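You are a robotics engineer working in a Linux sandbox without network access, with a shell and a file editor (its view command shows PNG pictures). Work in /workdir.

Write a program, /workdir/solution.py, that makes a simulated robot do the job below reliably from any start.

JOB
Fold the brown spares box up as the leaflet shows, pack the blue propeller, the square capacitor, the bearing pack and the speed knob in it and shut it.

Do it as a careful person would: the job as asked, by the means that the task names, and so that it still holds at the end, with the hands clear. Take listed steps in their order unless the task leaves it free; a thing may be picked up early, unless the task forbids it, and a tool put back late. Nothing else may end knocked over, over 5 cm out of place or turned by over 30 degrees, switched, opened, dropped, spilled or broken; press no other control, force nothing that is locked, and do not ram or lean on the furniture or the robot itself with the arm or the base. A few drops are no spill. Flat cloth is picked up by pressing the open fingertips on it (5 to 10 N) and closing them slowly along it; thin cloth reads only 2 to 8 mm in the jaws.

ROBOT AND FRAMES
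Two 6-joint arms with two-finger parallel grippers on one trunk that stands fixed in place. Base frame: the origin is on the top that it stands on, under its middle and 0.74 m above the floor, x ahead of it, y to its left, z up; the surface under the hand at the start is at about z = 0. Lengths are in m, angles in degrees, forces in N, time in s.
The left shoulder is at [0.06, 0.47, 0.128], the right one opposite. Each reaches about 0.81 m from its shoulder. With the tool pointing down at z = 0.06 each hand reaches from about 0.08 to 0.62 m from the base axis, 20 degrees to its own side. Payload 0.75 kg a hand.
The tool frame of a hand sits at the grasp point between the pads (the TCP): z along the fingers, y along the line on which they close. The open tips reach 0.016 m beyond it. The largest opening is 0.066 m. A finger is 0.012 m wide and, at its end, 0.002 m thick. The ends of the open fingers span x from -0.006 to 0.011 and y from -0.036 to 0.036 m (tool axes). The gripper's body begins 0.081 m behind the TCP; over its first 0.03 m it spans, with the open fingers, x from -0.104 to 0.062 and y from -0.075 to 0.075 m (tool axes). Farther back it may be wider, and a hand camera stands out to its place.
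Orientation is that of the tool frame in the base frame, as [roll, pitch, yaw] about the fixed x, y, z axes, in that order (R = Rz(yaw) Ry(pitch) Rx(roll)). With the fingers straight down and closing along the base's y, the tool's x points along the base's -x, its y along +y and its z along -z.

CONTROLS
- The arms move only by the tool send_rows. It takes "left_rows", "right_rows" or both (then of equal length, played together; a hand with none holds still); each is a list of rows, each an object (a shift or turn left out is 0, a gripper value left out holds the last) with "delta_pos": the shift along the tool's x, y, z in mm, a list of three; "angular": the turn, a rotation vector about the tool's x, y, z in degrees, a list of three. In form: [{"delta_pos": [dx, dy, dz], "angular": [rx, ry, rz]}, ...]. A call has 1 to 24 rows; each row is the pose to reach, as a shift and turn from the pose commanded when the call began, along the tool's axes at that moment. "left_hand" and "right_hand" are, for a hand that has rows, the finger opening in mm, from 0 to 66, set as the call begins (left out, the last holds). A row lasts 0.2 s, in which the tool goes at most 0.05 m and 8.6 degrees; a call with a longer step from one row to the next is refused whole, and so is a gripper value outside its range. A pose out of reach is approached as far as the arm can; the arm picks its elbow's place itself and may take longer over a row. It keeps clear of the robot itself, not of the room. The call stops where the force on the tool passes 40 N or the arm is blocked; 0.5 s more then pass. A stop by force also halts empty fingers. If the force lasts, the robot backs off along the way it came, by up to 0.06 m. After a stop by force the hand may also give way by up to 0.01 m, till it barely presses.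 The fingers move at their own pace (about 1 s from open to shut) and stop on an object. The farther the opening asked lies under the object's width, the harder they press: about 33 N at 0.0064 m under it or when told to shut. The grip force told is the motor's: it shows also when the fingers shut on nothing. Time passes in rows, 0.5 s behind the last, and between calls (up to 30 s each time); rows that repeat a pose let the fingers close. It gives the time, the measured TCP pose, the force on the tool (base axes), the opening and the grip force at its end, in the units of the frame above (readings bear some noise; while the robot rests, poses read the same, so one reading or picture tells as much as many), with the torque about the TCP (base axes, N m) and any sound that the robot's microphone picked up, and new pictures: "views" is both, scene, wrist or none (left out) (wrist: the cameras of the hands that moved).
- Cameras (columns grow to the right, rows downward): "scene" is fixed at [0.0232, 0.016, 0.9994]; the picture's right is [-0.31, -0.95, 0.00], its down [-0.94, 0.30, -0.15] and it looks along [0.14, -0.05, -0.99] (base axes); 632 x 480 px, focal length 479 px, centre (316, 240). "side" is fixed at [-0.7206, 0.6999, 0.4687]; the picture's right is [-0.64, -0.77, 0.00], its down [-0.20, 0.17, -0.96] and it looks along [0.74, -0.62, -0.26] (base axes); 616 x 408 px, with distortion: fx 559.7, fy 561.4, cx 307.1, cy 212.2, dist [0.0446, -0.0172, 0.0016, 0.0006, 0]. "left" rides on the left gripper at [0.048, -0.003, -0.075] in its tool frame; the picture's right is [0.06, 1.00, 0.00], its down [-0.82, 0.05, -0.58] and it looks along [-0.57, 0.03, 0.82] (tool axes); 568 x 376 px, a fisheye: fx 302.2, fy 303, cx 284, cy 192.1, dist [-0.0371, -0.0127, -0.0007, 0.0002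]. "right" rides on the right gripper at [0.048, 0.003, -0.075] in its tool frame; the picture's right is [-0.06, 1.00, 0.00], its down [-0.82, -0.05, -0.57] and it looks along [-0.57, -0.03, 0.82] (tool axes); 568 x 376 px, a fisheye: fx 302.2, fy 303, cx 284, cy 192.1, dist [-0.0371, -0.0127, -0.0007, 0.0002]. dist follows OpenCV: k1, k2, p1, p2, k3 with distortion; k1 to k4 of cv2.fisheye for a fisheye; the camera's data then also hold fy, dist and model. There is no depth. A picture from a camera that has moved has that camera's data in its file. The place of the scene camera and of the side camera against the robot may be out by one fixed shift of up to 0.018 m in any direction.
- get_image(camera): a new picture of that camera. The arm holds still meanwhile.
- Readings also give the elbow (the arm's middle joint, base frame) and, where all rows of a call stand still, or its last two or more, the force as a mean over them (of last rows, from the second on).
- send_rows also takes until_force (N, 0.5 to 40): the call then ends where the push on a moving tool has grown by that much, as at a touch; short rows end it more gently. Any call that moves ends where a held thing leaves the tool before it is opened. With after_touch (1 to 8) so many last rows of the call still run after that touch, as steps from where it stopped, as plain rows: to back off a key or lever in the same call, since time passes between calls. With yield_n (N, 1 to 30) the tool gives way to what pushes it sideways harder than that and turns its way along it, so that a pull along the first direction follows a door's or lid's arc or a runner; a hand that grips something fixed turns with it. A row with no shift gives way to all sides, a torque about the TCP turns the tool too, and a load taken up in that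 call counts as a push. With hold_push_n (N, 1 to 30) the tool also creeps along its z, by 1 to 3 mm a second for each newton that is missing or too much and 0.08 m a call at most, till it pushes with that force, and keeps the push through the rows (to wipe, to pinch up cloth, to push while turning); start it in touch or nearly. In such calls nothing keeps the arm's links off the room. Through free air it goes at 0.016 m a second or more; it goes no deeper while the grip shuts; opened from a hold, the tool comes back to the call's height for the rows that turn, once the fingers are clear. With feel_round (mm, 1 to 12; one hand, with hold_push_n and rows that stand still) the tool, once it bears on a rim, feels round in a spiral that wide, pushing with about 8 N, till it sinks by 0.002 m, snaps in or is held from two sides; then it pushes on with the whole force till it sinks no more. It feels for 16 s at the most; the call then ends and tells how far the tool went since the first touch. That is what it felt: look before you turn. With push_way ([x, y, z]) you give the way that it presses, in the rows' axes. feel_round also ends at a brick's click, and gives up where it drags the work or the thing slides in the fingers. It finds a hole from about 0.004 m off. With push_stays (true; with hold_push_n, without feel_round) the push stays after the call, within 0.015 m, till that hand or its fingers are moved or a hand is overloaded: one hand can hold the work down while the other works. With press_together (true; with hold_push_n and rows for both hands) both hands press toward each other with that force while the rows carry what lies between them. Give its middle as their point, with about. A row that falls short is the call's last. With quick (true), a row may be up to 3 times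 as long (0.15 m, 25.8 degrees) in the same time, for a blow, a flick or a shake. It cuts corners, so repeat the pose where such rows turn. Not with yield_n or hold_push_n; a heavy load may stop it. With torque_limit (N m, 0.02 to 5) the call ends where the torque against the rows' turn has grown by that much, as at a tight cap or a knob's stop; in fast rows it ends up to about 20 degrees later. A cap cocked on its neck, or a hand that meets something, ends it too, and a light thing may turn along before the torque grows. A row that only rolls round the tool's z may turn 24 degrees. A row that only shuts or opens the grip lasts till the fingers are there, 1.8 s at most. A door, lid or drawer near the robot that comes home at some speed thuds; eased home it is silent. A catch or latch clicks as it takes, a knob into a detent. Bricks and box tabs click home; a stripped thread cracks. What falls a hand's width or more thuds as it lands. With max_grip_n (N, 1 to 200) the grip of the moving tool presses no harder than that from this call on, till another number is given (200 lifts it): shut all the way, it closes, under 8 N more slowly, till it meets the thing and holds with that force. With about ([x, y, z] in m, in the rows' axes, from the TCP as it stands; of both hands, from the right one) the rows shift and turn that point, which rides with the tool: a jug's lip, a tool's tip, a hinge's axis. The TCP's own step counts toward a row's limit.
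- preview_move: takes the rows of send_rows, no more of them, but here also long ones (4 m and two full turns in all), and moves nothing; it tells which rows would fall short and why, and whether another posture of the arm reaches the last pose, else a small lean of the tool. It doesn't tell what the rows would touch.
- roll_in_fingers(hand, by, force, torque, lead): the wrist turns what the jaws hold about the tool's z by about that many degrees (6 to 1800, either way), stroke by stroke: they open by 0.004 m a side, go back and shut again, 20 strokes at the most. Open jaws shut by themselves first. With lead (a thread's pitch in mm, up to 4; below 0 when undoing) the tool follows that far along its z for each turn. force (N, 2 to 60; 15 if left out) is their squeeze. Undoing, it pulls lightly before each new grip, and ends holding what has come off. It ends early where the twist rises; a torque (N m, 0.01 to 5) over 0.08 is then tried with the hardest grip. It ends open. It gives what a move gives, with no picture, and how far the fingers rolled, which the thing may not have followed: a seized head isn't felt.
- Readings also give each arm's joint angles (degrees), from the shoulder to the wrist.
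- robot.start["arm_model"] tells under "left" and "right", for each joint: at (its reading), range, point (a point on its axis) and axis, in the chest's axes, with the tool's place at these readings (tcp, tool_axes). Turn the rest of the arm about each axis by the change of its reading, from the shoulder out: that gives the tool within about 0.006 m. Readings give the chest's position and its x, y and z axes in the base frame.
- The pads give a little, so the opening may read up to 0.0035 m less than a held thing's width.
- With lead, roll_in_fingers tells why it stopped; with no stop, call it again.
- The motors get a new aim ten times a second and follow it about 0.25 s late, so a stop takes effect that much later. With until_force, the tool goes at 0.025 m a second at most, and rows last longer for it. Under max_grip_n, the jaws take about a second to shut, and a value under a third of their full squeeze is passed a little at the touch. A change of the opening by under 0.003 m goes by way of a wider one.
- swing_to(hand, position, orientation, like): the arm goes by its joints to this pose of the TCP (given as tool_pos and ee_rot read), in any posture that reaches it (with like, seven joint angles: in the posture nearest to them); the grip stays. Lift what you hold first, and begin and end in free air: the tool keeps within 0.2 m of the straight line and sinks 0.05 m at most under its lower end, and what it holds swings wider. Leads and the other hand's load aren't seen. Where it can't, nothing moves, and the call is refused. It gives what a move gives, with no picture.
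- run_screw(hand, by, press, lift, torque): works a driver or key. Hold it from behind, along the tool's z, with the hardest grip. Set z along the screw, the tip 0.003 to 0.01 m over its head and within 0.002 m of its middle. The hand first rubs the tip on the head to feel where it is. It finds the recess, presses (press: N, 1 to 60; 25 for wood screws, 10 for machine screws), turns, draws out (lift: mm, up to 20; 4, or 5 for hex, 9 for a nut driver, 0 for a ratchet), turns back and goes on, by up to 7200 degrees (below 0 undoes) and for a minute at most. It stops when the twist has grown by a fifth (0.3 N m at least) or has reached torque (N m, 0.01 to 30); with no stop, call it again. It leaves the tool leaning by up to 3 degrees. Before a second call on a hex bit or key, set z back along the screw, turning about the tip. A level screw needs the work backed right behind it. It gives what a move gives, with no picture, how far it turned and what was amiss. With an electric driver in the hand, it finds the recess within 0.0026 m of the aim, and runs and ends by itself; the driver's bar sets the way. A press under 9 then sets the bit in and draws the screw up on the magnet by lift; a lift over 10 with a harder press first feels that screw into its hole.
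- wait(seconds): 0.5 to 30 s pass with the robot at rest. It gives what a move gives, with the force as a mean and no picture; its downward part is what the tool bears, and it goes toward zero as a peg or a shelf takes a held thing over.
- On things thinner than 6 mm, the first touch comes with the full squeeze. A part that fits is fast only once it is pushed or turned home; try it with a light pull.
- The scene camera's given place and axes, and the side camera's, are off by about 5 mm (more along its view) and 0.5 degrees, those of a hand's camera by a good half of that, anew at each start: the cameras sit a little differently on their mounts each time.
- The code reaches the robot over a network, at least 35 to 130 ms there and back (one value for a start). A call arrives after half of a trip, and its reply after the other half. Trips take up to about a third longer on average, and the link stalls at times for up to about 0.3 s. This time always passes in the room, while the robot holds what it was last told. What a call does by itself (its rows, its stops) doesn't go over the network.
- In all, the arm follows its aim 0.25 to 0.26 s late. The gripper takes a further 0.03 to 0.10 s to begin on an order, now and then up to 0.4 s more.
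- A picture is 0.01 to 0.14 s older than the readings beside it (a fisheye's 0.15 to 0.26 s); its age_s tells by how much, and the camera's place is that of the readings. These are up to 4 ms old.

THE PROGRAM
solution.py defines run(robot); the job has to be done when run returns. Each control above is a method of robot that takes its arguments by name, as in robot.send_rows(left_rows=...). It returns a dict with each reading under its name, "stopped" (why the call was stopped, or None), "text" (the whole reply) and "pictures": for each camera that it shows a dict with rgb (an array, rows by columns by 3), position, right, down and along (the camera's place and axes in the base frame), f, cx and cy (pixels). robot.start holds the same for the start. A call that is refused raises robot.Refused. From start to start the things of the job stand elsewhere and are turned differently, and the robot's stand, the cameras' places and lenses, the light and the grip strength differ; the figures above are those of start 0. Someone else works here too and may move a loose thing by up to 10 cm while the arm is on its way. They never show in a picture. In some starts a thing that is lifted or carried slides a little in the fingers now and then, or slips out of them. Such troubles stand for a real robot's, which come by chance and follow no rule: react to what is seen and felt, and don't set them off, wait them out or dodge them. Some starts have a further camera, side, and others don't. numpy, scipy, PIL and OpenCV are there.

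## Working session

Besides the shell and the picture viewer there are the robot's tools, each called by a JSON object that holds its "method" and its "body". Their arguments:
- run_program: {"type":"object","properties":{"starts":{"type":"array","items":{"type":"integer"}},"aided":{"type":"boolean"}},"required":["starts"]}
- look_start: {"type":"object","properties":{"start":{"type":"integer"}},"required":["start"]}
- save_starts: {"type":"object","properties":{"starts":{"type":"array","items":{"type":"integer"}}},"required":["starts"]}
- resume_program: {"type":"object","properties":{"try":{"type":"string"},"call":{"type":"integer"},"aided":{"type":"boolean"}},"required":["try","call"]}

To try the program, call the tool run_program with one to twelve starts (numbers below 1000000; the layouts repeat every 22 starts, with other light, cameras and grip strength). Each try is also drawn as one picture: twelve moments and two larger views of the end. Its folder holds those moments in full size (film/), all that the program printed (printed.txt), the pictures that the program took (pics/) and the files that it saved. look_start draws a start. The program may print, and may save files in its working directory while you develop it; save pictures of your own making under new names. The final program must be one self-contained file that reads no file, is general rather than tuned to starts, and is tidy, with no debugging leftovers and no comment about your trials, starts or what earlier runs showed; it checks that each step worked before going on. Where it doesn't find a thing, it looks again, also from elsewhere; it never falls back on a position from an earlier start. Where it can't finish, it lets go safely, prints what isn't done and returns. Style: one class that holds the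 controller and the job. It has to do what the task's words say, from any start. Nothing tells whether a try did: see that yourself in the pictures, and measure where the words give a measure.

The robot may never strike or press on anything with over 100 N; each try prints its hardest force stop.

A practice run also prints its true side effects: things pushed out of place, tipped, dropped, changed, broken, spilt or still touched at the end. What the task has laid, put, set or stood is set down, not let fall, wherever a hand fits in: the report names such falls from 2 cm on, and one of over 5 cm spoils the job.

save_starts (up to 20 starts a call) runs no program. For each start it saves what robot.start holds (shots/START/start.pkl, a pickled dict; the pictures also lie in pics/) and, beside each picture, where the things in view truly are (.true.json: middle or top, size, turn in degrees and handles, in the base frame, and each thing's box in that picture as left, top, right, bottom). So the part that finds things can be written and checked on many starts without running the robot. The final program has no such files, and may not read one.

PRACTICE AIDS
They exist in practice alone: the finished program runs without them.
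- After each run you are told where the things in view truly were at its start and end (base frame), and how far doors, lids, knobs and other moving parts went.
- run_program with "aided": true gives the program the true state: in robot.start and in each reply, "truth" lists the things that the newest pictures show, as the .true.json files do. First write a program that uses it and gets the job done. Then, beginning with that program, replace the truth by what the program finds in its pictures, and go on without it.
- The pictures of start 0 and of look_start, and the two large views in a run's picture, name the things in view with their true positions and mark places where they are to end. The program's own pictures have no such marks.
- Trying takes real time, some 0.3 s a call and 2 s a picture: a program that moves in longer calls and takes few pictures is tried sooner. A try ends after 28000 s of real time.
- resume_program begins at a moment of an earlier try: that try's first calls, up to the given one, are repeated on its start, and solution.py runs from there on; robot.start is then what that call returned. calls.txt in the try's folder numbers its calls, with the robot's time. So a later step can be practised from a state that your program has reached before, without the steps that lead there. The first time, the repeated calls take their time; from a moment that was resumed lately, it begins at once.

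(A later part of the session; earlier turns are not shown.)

View /workdir/view/a.png

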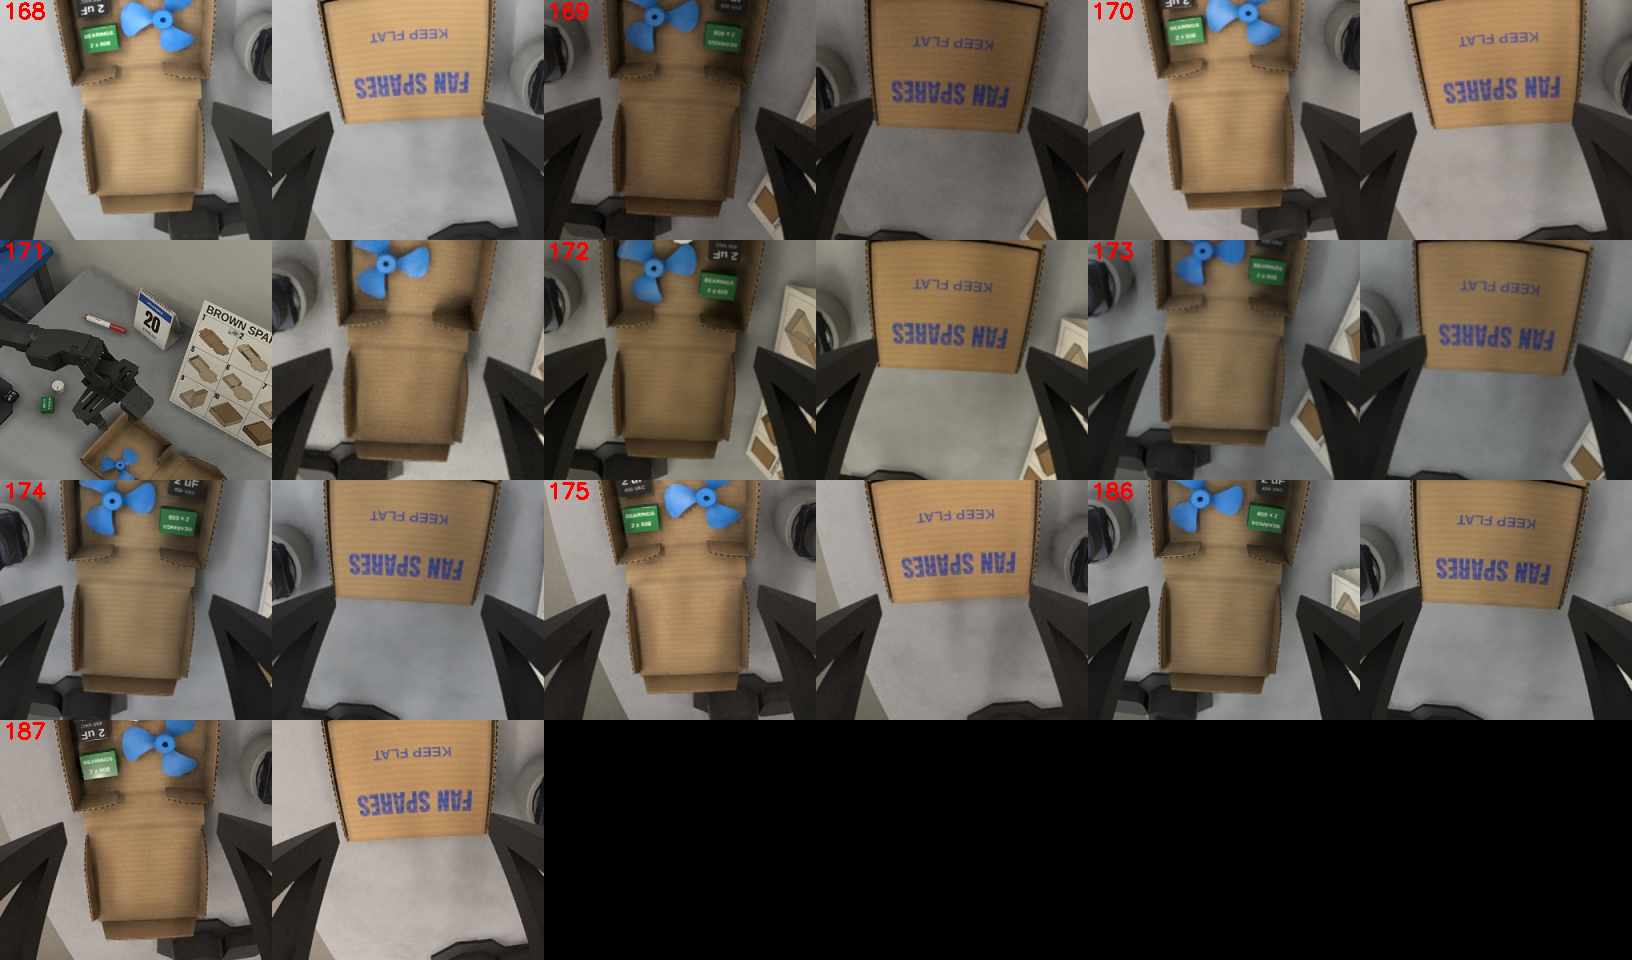

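View /workdir/runs/112_start171/film.png

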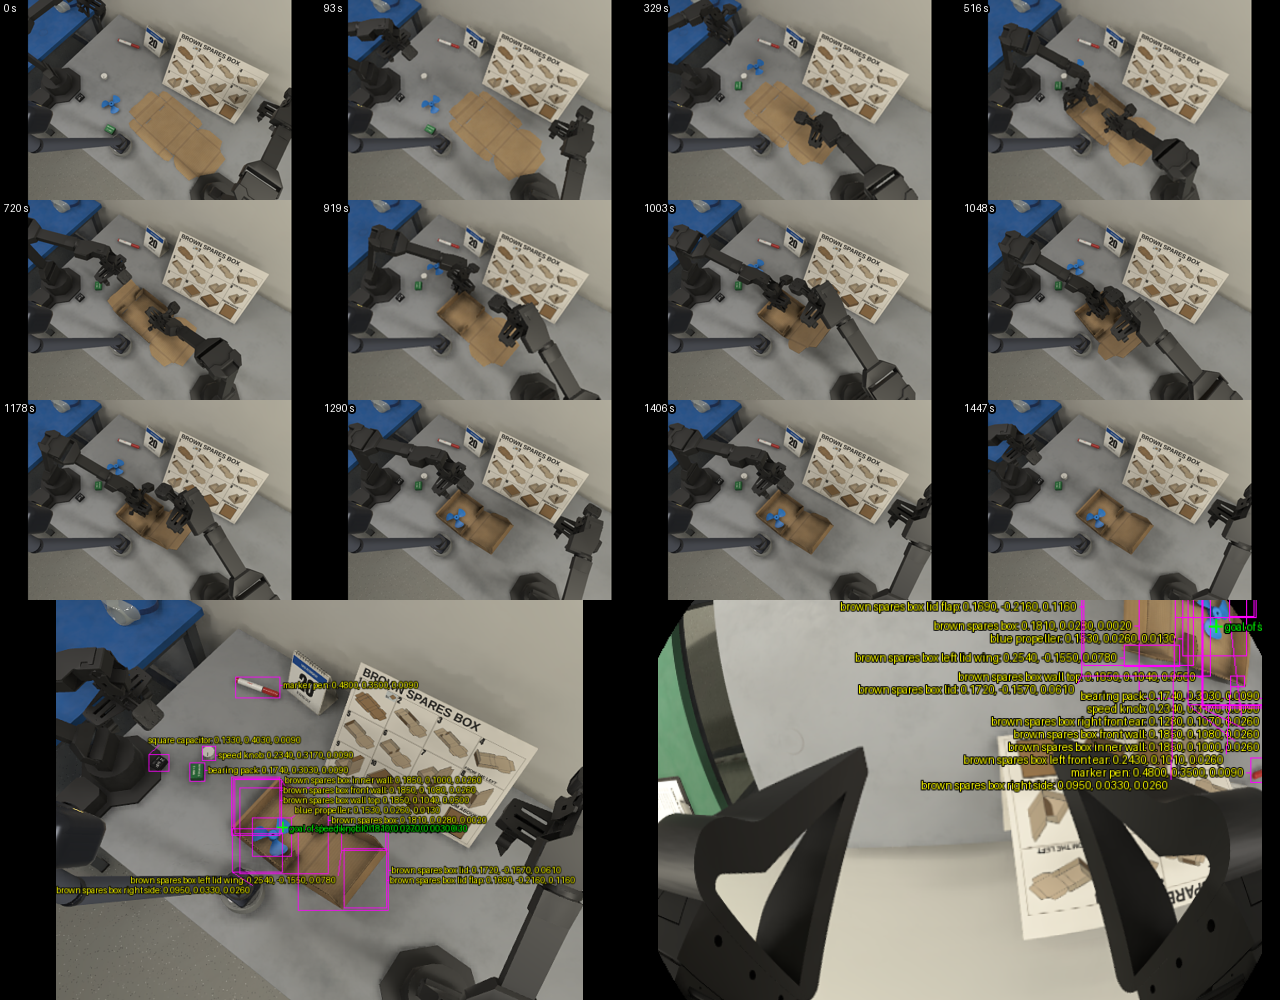

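```bash
cd /workdir && grep -n "def \|^class " dev/main.py | sed -n 1,200p; cat tools/m
```

```text
39:def both_halves(half):
43:def blank_panels():
65:def unit(v):
70:def rot(axis, degrees):
77:def pose(p=(0, 0, 0), r=np.eye(3)):
83:def lying(x, y, yaw):
87:def inv(m):
91:def at(m, points):
95:def hinge(point, axis, degrees):
100:def arc(point, axis, start, end, m):
106:def twist(x):
110:def turn_of(m):
114:def squared(columns):
119:def blend(a, b, t):
124:def hand(p, yaw=90, lean=0, finger=0, tilt=0):
134:def drawn_back(m, distance):
138:def along_outline(outline, step=5):
148:def spun(part, times):
152:def fill(image, outline, value=1):
185:def distance_to(point):
189:class Trouble(Exception):
193:class OutOfReach(Trouble):
197:class BoxPacker:
198:    def __init__(self, robot):
218:    def build_arms(self, sign):
232:    def mirrored(self, m):
235:    def chain(self, h, q):
244:    def solve(self, h, goal, q):
256:    def posture(self, h, goal, near):
264:    def natural_posture(self, h, goal):
270:    def is_handy(self, h, goal):
279:    def read_pose(self, h):
283:    def read_joints(self, h):
286:    def opening(self, h):
289:    def tool(self, h):
293:    def goal(self, h):
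297:    def command(self, h, q, lag=0, push=NO_FORCE):
308:    def call(self, control, **arguments):
315:    def take_over(self, h):
320:    def anchor(self, h):
327:    def plan_rows(self, h, poses, push):
340:    def move(self, paths, speed=150, spin=35, grip=None, push=None, hold=0, carrying=None):
358:    def as_rows(self, h, commands):
362:    def play(self, rows, grip, carrying):
383:    def rows_left(self, rows, done):
393:    def box(self):
396:    def go(self, h, path=None, grip=None, push=None, **options):
401:    def here(self, h):
404:    def tip(self, h):
407:    def pause(self, seconds):
410:    def rise(self, h, height=70):
417:    def route(self, h, start, goal):
428:    def can_travel(self, h, *goals):
444:    def travel(self, h, goal, **options):
448:    def let_go(self, h):
456:    def persist(self, attempt, failure, tries=4):
468:    def stand_by(self, h):
473:    def stand_back(self):
480:    def grey_of(rgb):
487:    def picture(self, name):
495:    def develop(self, view):
505:    def camera(self, view):
510:    def pixels(self, view, points):
526:    def from_above(self, view, image, grid):
535:    def match(evidence, grid, outlines, yaws, margin):
550:    def panel(self, name, **angles):
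557:    def angle(self, name):
560:    def card_edges(self, place):
566:    def silhouette(self, view):
573:    def find_edges(self, view, reach):
582:        def probe(image, steps, order):
598:    def fit(self, views, unknowns, reaches):
607:        def misses():
629:    def survey(self, h, *creases):
638:                def cover(angle):
648:    def look_from(self, h, point, distance, attitudes):
659:    def sprawl(m):
666:    def find_blank(self):
679:    def calibrate(self, attitudes):
704:    def get_bearings(self):
715:    def spot(self, view, names, around, reach):
739:    def look_down(self, point, distance, slant=0):
744:    def search(self, names):
763:    def locate(self, name):
780:    def best_grasp(self, name, upright):
801:    def pick(self, name, grasp):
815:    def carry(self, name, path):
833:    def cross_out(cells, place, outline):
836:    def work_room(self, places):
843:    def free_spot(self, name, room, ignored=()):
856:    def next_move(self, name, room):
868:    def park(self, wanted, room):
889:    def clear_bench(self, _):
901:    def slide_blank(self, number):
927:    def position_blank(self):
934:    def hover(self, h, m, grip):
939:    def inspect(self, h, *creases):
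947:    def press(self, h, x, y, force):
954:    def feel_bench(self, h, m):
960:    def expect_card(self, h, what, layers=1):
964:    def release(self, h, opening=30, distance=45):
970:    def clasp(self, x):
981:    def pinch_side(self, d, number):
988:        def ear(x, y, z):
1008:    def fold_side(self, d, number):
1011:        def behind(angle, radius=38):
1027:    def fold_ear(self, h, d, e):
1028:        def ear(angle, radius=43):
1043:    def fold_sides(self):
1047:    def fold_front_ears(self):
1048:        def fold(_):
1056:    def under_front(self, angle, x=40):
1059:    def scoop_front(self, number):
1078:    def raise_front(self, number):
1091:    def crease_rim(self, number):
1093:        def forked(front, roll, opening=10):
1111:    def roll_inner_wall(self):
1136:    def seat_rim(self):
1143:    def lock_front_wall(self, number):
1164:    def finish_front_wall(self):
1168:    def fold_back_ears(self):
1169:        def fold(_):
1182:    def inspect_lid(self, *creases):
1186:    def inspect_tray(self, *creases):
1190:    def shift_box(self, place):
1200:    def raise_back(self, number):
1202:        def tipped(angle):
1205:        def flap(tip, back, lag=0):
1208:        def floor(tip, z):
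1237:    def steady(self, place):
1247:    def turn_wing(self, d, number):
1267:    def fold_wings(self):
1271:    def fold_flap(self, number):
1276:        def behind(back, flap, lean, opening):
1294:    def pack(self, name):
1313:    def pack_spares(self):
1317:    def astride(self, lid, gap=3):
1323:    def before(*points, opening=0):
1327:    def lid_turn(self):
1331:    def swing_lid(self):
1333:        def behind(back, lid, radius, lean, opening=0):
1346:    def tuck_flap(self):
1359:    def shut_lid(self, number):
1388:    def is_shut(self):
1399:    def steps(self):
1415:    def run(self):
1427:def run(robot):
#!/bin/bash
echo "import sys;sys.path.insert(0,'/workdir/dev')
from spy import *
run=make($1)" > /workdir/solution.py
```

```bash
cd /workdir; sed -n 1,480p dev/main.py
```

```text
"""Folds the spares box, packs the four spares in it and shuts it.

Lengths are in mm, angles in degrees, forces in N.  The bench frame is the robot's base frame,
mirrored in y if need be so that the front of the box faces -y.  The arm on that side is the front
hand, the other one the back hand.  The box frame lies under the middle of the box's floor, with y
toward the lid; FAR and NEAR are its +x and -x sides.

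A crease that is held for some seconds keeps about 0.6 of its angle, so panels are folded well past
the angle at which they are to stay.
"""
import contextlib
import itertools
import re

import cv2
import numpy as np
from scipy.ndimage import map_coordinates
from scipy.spatial.transform import Rotation

X, Y, Z = np.eye(3)
NO_FORCE = np.zeros(3)
HANDS = ("left", "right")
FAR, NEAR = 1, -1
BACK, FRONT = 1, -1

# The arms' soft joints: lag from friction (degrees), sag (degrees per N m), stiffness (N m per radian).
JOINTS = [0, 1, 3, 4, 5, 6]
LAG = np.array([0.33, 0.17, 0.45, 0.155, 0.125, 0.30])
LAG_PER_LOAD = np.array([0, 0.07, 0, 0, 0, 0])
SAG_PER_LOAD = np.array([0, 0.142, 0.14, 0, 0.4, 0])
STIFFNESS = np.array([64., 230, 200, 100, 140, 10])

# Tool frame: the point between the fingertips, and points that bound the rest of the gripper.
TIP = np.array([3.3, 0, 16.6])
HULL = np.array([(x, y, z) for z in (-81, -140) for x, reach in ((-104, 22), (-65, 22), (-28, 72), (30, 72), (62, 15))
                 for y in np.linspace(-reach, reach, 5)])


def both_halves(half):
    return half + [(-x, y) for x, y in reversed(half)]


def blank_panels():
    """The flat blank: for each panel its parent, a point on its crease, the crease's axis and its outline."""
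    panels = {
        "floor": (None, (0, 0), X, both_halves([(86.5, -79.2), (86.5, 79.1)])),
        "front": ("floor", (0, -79.2), -X, both_halves([(88, -127.1), (88, -79.2)])),
        "rim": ("front", (0, -127.1), -X, both_halves([(84.9, -133.8), (84.9, -127.1)])),
        "inner": ("rim", (0, -133.8), -X, both_halves([(28, -179.3), (31, -181.6), (64, -181.6), (67, -179.3),
                                                       (80.7, -179.3), (83.5, -133.8)])),
        "back": ("floor", (0, 79.1), X, both_halves([(88, 79.1), (88, 127.1)])),
        "lid": ("back", (0, 127.1), X, both_halves([(81.7, 127.1), (81.7, 275)])),
        "flap": ("lid", (0, 275), X, both_halves([(77, 275), (65, 315)]))}
    for d in (FAR, NEAR):
        side = [(86.5, -75.7), (134.7, -75.7), (134.7, 75.7), (86.5, 75.7)]
        wing = [(81.7, 134), (96, 141), (110, 158), (121.5, 178), (121.5, 255), (81.7, 267)]
        panels["side", d] = ("floor", (d * 86.5, 0), -d * Y, np.multiply(side, (d, 1)))
        panels["wing", d] = ("lid", (d * 81.7, 0), -d * Y, np.multiply(wing, (d, 1)))
        for e, end in ((FRONT, 134.8), (BACK, 131.5)):
            ear = [(90, 75.7), (132.5, 75.7), (132.5, end - 19.7), (121.5, end), (90, end)]
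            panels["ear", d, e] = (("side", d), (0, e * 75.7), e * X, np.multiply(ear, (d, e)))
    return panels


def unit(v):
    v = np.asarray(v, float)
    return v / (np.linalg.norm(v, axis=-1, keepdims=True) + 1e-12)


def rot(axis, degrees):
    x, y, z = axis
    k = np.array([[0, -z, y], [z, 0, -x], [-y, x, 0]])
    a = np.radians(degrees)
    return np.eye(3) + np.sin(a) * k + (1 - np.cos(a)) * k @ k


def pose(p=(0, 0, 0), r=np.eye(3)):
    m = np.eye(4)
    m[:3, :3], m[:3, 3] = r, p
    return m


def lying(x, y, yaw):
    return pose([x, y, 0], rot(Z, yaw))


def inv(m):
    return pose(-m[:3, :3].T @ m[:3, 3], m[:3, :3].T)


def at(m, points):
    return np.asarray(points) @ m[:3, :3].T + m[:3, 3]


def hinge(point, axis, degrees):
    r = rot(axis, degrees)
    return pose(point - r @ point, r)


def arc(point, axis, start, end, m):
    """The poses through which m passes as it turns about a hinge."""
    angles = np.linspace(start, end, int(np.ceil(abs(end - start) / 6)) + 1)[1:]
    return [hinge(point, axis, a) @ m for a in angles]


def twist(x):
    return pose(x[:3], Rotation.from_rotvec(x[3:6], degrees=True).as_matrix())


def turn_of(m):
    return Rotation.from_matrix(m[:3, :3]).as_rotvec(degrees=True)


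def squared(columns):
    u, _, v = np.linalg.svd(np.array(columns).T)
    return u @ v


def blend(a, b, t):
    r = a[:3, :3] @ Rotation.from_rotvec(t * turn_of(inv(a) @ b), degrees=True).as_matrix()
    return pose((1 - t) * a[:3, 3] + t * b[:3, 3], r)


def hand(p, yaw=90, lean=0, finger=0, tilt=0):
    """The tool pose that puts a fingertip at p.

    At yaw 0 the jaws close along y; lean lays the wrist toward -y and tilt toward +x; finger is the
    tip's distance from the middle of the jaws.
    """
    r = rot(Y, tilt) @ rot(X, lean) @ rot(Z, yaw) @ np.diag([-1., 1, -1])
    return pose(p - r @ (TIP + finger * Y), r)


def drawn_back(m, distance):
    return m @ pose(-distance * Z)


def along_outline(outline, step=5):
    """Points along a closed outline and its direction at each; the direction is zero at the corners."""
    points, ways = [], []
    for a, b in zip(np.array(outline), np.roll(outline, -1, 0)):
        for t in np.linspace(0, 1, max(1, int(np.linalg.norm(b - a) / step)), endpoint=False):
            points.append([*(a + t * (b - a)), 0])
            ways.append([*unit(b - a) * (t > 0), 0])
    return np.array(points), np.array(ways)


def spun(part, times):
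    return np.vstack([np.array(part) @ rot(Z, 360 * k / times)[:2, :2].T for k in range(times)])


def fill(image, outline, value=1):
    return cv2.fillPoly(image, [np.int32(np.round(16 * outline[:, :2]))], value, shift=4)


PANELS = blank_panels()
EDGES = {name: along_outline(panel[3]) for name, panel in PANELS.items()}
WORK_PLACE = np.array([185., -40, 4])
LID_PLACES = {NEAR: np.array([188., -28, 1]), FAR: np.array([172., -28, 14])}
FINGER_ROOM = both_halves([(70, -215), (145, -160), (145, 0)])

# Each spare: its outline, the turn after which it looks the same, the ways across it in which the jaws can
# close (direction, width), its place in the box (x, y, yaw), the yaw at which the hand has room there, and the
# scores from which a match in a picture is likely and beyond doubt.
BLADE = [(12, -6), (21, -10), (31, -18), (41, -23), (48, -19), (53, -6), (53, 6), (48, 19), (41, 23), (31, 18),
         (21, 10), (12, 6), (6.5, 11.3)]
SPARES = {
    "blue propeller": dict(outline=spun(BLADE, 3), radius=54, period=120, across=[(a, 26) for a in (30, 90, 150)],
                           goal=(-31, 4, 0), hand=30, likely=0.85, sure=1.25),
    "square capacitor": dict(outline=spun([(19, -15), (19, 15)], 2), radius=24, period=180, across=[(90, 30), (0, 38)],
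                             goal=(53, -22, 0), hand=0, likely=1.05, sure=1.3),
    "bearing pack": dict(outline=spun([(22.5, -17), (22.5, 17)], 2), radius=28, period=180, across=[(90, 34), (0, 45)],
                         goal=(50, 27, 0), hand=0, likely=0.85, sure=1.3),
    "speed knob": dict(outline=spun([(17, 0)], 24), radius=17, period=5, across=[(a, 34) for a in range(0, 180, 30)],
                       goal=(1, -43, 0), hand=90, likely=1.05, sure=1.5)}
GRASP_HEIGHT = 8
SETTING_TIME = 8
ABOVE_LID = hand([0, 230, 270], 0, -20)

# The part of the bench that is searched, as a grid of points.
CELL = 1.5
BENCH = np.dstack(np.meshgrid(np.arange(-180, 540, CELL), np.arange(-660, 660, CELL), [0.]))


def distance_to(point):
    return np.linalg.norm(BENCH[..., :2] - point[:2], axis=2)


class Trouble(Exception):
    """A step did not go as planned."""


class OutOfReach(Trouble):
    """The arm could not get to a pose."""


class BoxPacker:
    def __init__(self, robot):
        self.robot = robot
        self.reply = robot.start
        self.build_arms(1)
        self.offset = {h: np.zeros(6) for h in HANDS}
        self.mount = {name: np.zeros(6) for name in (*HANDS, "scene")}
        self.grey = {name: self.grey_of(robot.start["pictures"][name]["rgb"]) for name in self.mount}
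        self.aim, self.sent, self.lag, self.push = {}, {}, {}, {}
        for h in HANDS:
            self.take_over(h)
        self.place = WORK_PLACE.copy()
        self.fold = {name: np.zeros(1) for name in PANELS}
        self.spares = {}
        self.bare = np.zeros(BENCH.shape[:2], bool)
        self.bench_end = self.card_edges(WORK_PLACE)[0][..., 0].max()
        self.album = []
        self.clicked = False

    # ------------------------------------------------------------------ the arms' model

    def build_arms(self, sign):
        """Sets up the bench frame, with y multiplied by sign, and both arms' kinematics in it."""
        start = self.robot.start
        self.mirror = np.diag([1., sign, 1, 1])
        self.back, self.front = HANDS[::sign]
        chest = self.mirror @ pose(1000 * np.array(start["chest position"]), squared(start["chest axes"]))
        self.arm = {}
        for h in HANDS:
            m = start["arm_model"][h]
            self.arm[h] = dict(at=np.array(m["at"])[JOINTS], range=np.array(m["range"])[JOINTS],
                               point=at(chest, 1000 * np.array(m["point"])[JOINTS]),
                               axis=sign * unit(np.array(m["axis"])[JOINTS]) @ chest[:3, :3].T,
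                               tool=chest @ pose(1000 * np.array(m["tcp"]), squared(m["tool_axes"])) @ self.mirror)

    def mirrored(self, m):
        return self.mirror @ m @ self.mirror

    def chain(self, h, q):
        """The tool's pose, and a point on each joint's axis and its direction."""
        arm, m, points, ways = self.arm[h], np.eye(4), [], []
        for point, axis, angle in zip(arm["point"], arm["axis"], q - arm["at"]):
            points.append(at(m, point))
            ways.append(m[:3, :3] @ axis)
            m = m @ hinge(point, axis, angle)
        return m @ arm["tool"], np.array(points), np.array(ways)

    def solve(self, h, goal, q):
        q = np.array(q, float)
        for _ in range(50):
            m, points, ways = self.chain(h, q)
            miss = np.r_[(goal[:3, 3] - m[:3, 3]) / 1000, np.radians(turn_of(goal @ inv(m)))]
            if abs(miss).max() < 2e-5:
                break
            jac = np.vstack([np.cross(ways, m[:3, 3] - points).T / 1000, ways.T])
            step = np.degrees(np.linalg.solve(jac.T @ jac + 1e-6 * np.eye(6), jac.T @ miss))
            q += step * min(1, 15 / abs(step).max())
        return q

    def posture(self, h, goal, near):
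        """The joint readings, close to those given, at which the tool truly is at goal; None if there are none."""
        q = self.solve(h, goal, near + self.offset[h])
        reached = np.linalg.norm(self.chain(h, q)[0][:3, 3] - goal[:3, 3]) < 0.5
        q -= self.offset[h]
        low, high = self.arm[h]["range"].T
        return q if reached and (q > low + 1.5).all() and (q < high - 1.5).all() else None

    def natural_posture(self, h, goal):
        out = at(goal, -200 * Z) - self.arm[h]["point"][1]
        bearing = np.degrees(np.arctan2(out[1], out[0])) * self.arm[h]["axis"][0][2]
        roll = turn_of(inv(self.chain(h, np.array([bearing, 10, 80, 0, 90, 0]))[0]) @ goal)[2]
        return self.posture(h, goal, np.array([bearing, 10, 80, 0, 90, roll * self.arm[h]["axis"][0][2]]))

    def is_handy(self, h, goal):
        """Whether the arm reaches goal with room to its own shoulder and to the mast."""
        body = np.vstack([at(goal, HULL), at(goal, TIP)])
        if (not 215 < np.linalg.norm(at(goal, -200 * Z) - self.arm[h]["point"][1]) < 585
                or np.hypot(body[:, 0], body[:, 1]).min() < 50):
            return False
        q = self.natural_posture(h, goal)
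        return q is not None and abs(q[5]) < 165 and 15 < q[4] < 121

    def read_pose(self, h):
        r = Rotation.from_euler("xyz", self.reply[h + "_ee_rot"], degrees=True).as_matrix()
        return self.mirrored(pose(1000 * np.array(self.reply[h + "_tool_pos"]), r))

    def read_joints(self, h):
        return self.solve(h, self.read_pose(h), np.array(self.reply[h + "_joint angles"])[JOINTS])

    def opening(self, h):
        return 1000 * self.reply[h + "_width"]

    def tool(self, h):
        """Where the tool is."""
        return self.chain(h, self.read_joints(h) + self.offset[h])[0]

    def goal(self, h):
        """Where the tool is meant to be."""
        return self.chain(h, self.aim[h] + self.offset[h])[0]

    def command(self, h, q, lag=0, push=NO_FORCE):
        """The base-frame pose to command so that the soft joints come to rest at q, pushing with a force."""
        m, points, ways = self.chain(h, q)
        masses = (((points[1] + points[2]) / 2, 0.8, 1), ((points[2] + points[4]) / 2, 0.75, 2),
                  (at(m, [-10, 0, -125]), 0.9, 5))
        load = -0.00981 * sum(kg * np.cross(ways, p - points)[:, 2] * (np.arange(6) <= last) for p, kg, last in masses)
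        press = np.degrees(np.cross(ways, at(m, TIP) - points) @ (push + Z) / 1000 / STIFFNESS)
        return self.mirrored(self.chain(h, q + lag * (LAG + LAG_PER_LOAD * abs(load)) - SAG_PER_LOAD * load + press)[0])

    # ------------------------------------------------------------------ moving

    def call(self, control, **arguments):
        try:
            self.reply = getattr(self.robot, control)(**arguments)
        except self.robot.Refused as refusal:
            raise Trouble(f"a move was refused ({refusal})") from refusal
        self.clicked |= "click" in self.reply["text"]

    def take_over(self, h):
        """Goes on from where the arm has stopped."""
        self.aim[h], self.lag[h], self.push[h] = self.read_joints(h), np.zeros(6), NO_FORCE
        self.sent[h] = self.command(h, self.aim[h])

    def anchor(self, h):
        """Rows are relative, and stops and grips shift the pose that they start from; this makes it a known one."""
        with contextlib.suppress(Trouble):
            self.call("swing_to", hand=h, position=(self.sent[h][:3, 3] / 1000).tolist(),
                      orientation=Rotation.from_matrix(self.sent[h][:3, :3]).as_euler("xyz", degrees=True).tolist(),
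                      like=np.insert(self.aim[h], 2, 0).tolist())

    def plan_rows(self, h, poses, push):
        q, lag, sent, rows = self.aim[h], self.lag[h], self.sent[h], []
        for i, m in enumerate(poses):
            new = self.posture(h, m, q)
            if new is None:
                raise OutOfReach(f"the {h} hand cannot reach its pose")
            q, lag = new, np.clip(lag + (new - q) / 0.1, -1, 1)
            force = self.push[h] + (push - self.push[h]) * min(1, (i + 1) / 3)
            wanted = self.command(h, q, lag, force)
            sent = blend(sent, wanted, 8.4 / max(8.4, np.linalg.norm(turn_of(inv(sent) @ wanted))))
            rows.append((sent, q, lag, force))
        return rows

    def move(self, paths, speed=150, spin=35, grip=None, push=None, hold=0, carrying=None):
        """Takes hands along paths of bench-frame poses.

        grip and push give openings and lasting forces by hand; carrying names a thing that must stay in the fingers.
        """
        grip, push = grip or {}, push or {}
        paths = {h: [self.goal(h), *np.reshape(paths.get(h, self.goal(h)), (-1, 4, 4))] for h in {*paths, *grip, *push}}
        poses = {h: [] for h in paths}
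        for legs in zip(*(zip(path, path[1:]) for path in paths.values())):
            seconds = max(max(np.linalg.norm(a[:3, 3] - b[:3, 3]) / speed, np.linalg.norm(turn_of(inv(a) @ b)) / spin)
                          for a, b in legs)
            count = max(1, int(np.ceil(seconds / 0.2 - 0.05)))
            for h, (a, b) in zip(paths, legs):
                poses[h] += [blend(a, b, (k + 1) / count) for k in range(count)]
        rows = {h: self.plan_rows(h, p + p[-1:] * max(hold, 3 - len(p) if push else 0), push.get(h, self.push[h]))
                for h, p in poses.items()}
        self.play(rows, grip, carrying)

    def as_rows(self, h, commands):
        steps = [inv(self.sent[h]) @ m for m in commands]
        return [{"delta_pos": step[:3, 3].tolist(), "angular": turn_of(step).tolist()} for step in steps]

    def play(self, rows, grip, carrying):
        while any(rows.values()):
            arguments = {h + "_hand": float(np.clip(width, 0, 66)) for h, width in grip.items()}
            for h in rows:
                arguments[h + "_rows"] = self.as_rows(h, [row[0] for row in rows[h][:24]])
            self.call("send_rows", **arguments)
            for h in rows:
                self.sent[h], self.aim[h], self.lag[h], self.push[h] = rows[h][:24][-1]
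            stop = self.reply["stopped"] or ""
            slipped = "left the tool" in stop
            if slipped and not carrying:
                rows = self.rows_left(rows, int(re.search(r"row (\d+)", stop + " row 24")[1]))
            elif stop or "out of reach" in self.reply["text"]:
                for h in HANDS:
                    self.take_over(h)
                if not stop:
                    raise OutOfReach("a pose was out of reach")
                raise Trouble(f"the {carrying} has slipped out" if slipped else stop)
            else:
                rows, grip = {h: rows[h][24:] for h in rows}, {}

    def rows_left(self, rows, done):
        """The rows that remain after a stop, led into from where the stop has left both hands."""
        count, left = max(map(len, rows.values())), {}
        for h in HANDS:
            rest = rows.get(h, [(self.sent[h], self.aim[h], self.lag[h], self.push[h])] * count)[min(done, count - 1):]
            self.take_over(h)
            left[h] = [(blend(self.sent[h], rest[0][0], t), *rest[0][1:]) for t in (0.25, 0.5, 0.75)] + rest
        return left

    @property
    def box(self):
        return lying(*self.place)

    def go(self, h, path=None, grip=None, push=None, **options):
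        """Moves one hand; the path and the force are in the box frame."""
        self.move({h: self.goal(h) if path is None else self.box @ path}, grip=None if grip is None else {h: grip},
                  push=None if push is None else {h: self.box[:3, :3] @ push}, **options)

    def here(self, h):
        return inv(self.box) @ self.goal(h)

    def tip(self, h):
        return at(inv(self.box) @ self.tool(h), TIP)

    def pause(self, seconds):
        self.call("wait", seconds=seconds)

    def rise(self, h, height=70):
        """Eases off any push, then goes straight up."""
        m = self.here(h)
        way, easing = max(0, height - at(m, TIP)[2]), 4 * self.push[h].any()
        if way > 1 or easing:
            self.go(h, [m] * easing + [pose(way * Z) @ m], push=NO_FORCE)

    def route(self, h, start, goal):
        """The way from a posture to a bench-frame pose, round the arm's own shoulder and changing height evenly."""
        end = self.natural_posture(h, goal)
        if end is None:
            raise OutOfReach(f"the {h} hand cannot reach its pose")
        postures = np.linspace(start, end, 2 + int(abs(end - start).max() / 20))
        path = np.array([self.chain(h, q + self.offset[h])[0] for q in postures])
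        heights = np.array([at(m, TIP)[2] for m in path])
        path[:, 2, 3] += np.linspace(heights[0], heights[-1], len(path)) - heights
        return path[1:]

    def can_travel(self, h, *goals):
        """Whether the goals are handy, and the robot foresees no clash with its own body on the way through them."""
        if not all(self.is_handy(h, goal) for goal in goals):
            return False
        q, commands = self.aim[h], []
        for goal in goals:
            for m in self.route(h, q, goal):
                q = self.posture(h, m, q)
                if q is None:
                    return False
                commands.append(self.command(h, q))
        try:
            return "fall short" not in self.robot.preview_move(**{h + "_rows": self.as_rows(h, commands)})["text"]
        except self.robot.Refused:
            return False

    def travel(self, h, goal, **options):
        self.move({h: self.route(h, self.aim[h], goal)}, **options)
        self.anchor(h)

    def let_go(self, h):
        """Frees a hand from whatever it was doing and takes it up, as far as that is possible."""
        for motion in (lambda: self.go(h, push=NO_FORCE, grip=self.opening(h) + 14, hold=3),
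                       lambda: self.go(h, drawn_back(self.here(h), 45), speed=60),
                       lambda: self.rise(h, 110), lambda: self.anchor(h)):
            with contextlib.suppress(Trouble):
                motion()

    def persist(self, attempt, failure, tries=4):
        """Repeats attempt(number of the try) until it tells of success."""
        for number in range(tries):
            try:
                if attempt(number):
                    return
            except Trouble as trouble:
                print(f"Trying again, because {trouble}.")
                for h in HANDS:
                    self.let_go(h)
        raise Trouble(failure)

    def stand_by(self, h):
        end = FRONT if h == self.front else BACK
        self.rise(h, 150)
        self.travel(h, hand([265, 420 * end, 190], 0), speed=200)

    def stand_back(self):
        for h in HANDS:
            self.stand_by(h)

    # ------------------------------------------------------------------ seeing

    @staticmethod
    def grey_of(rgb):
```

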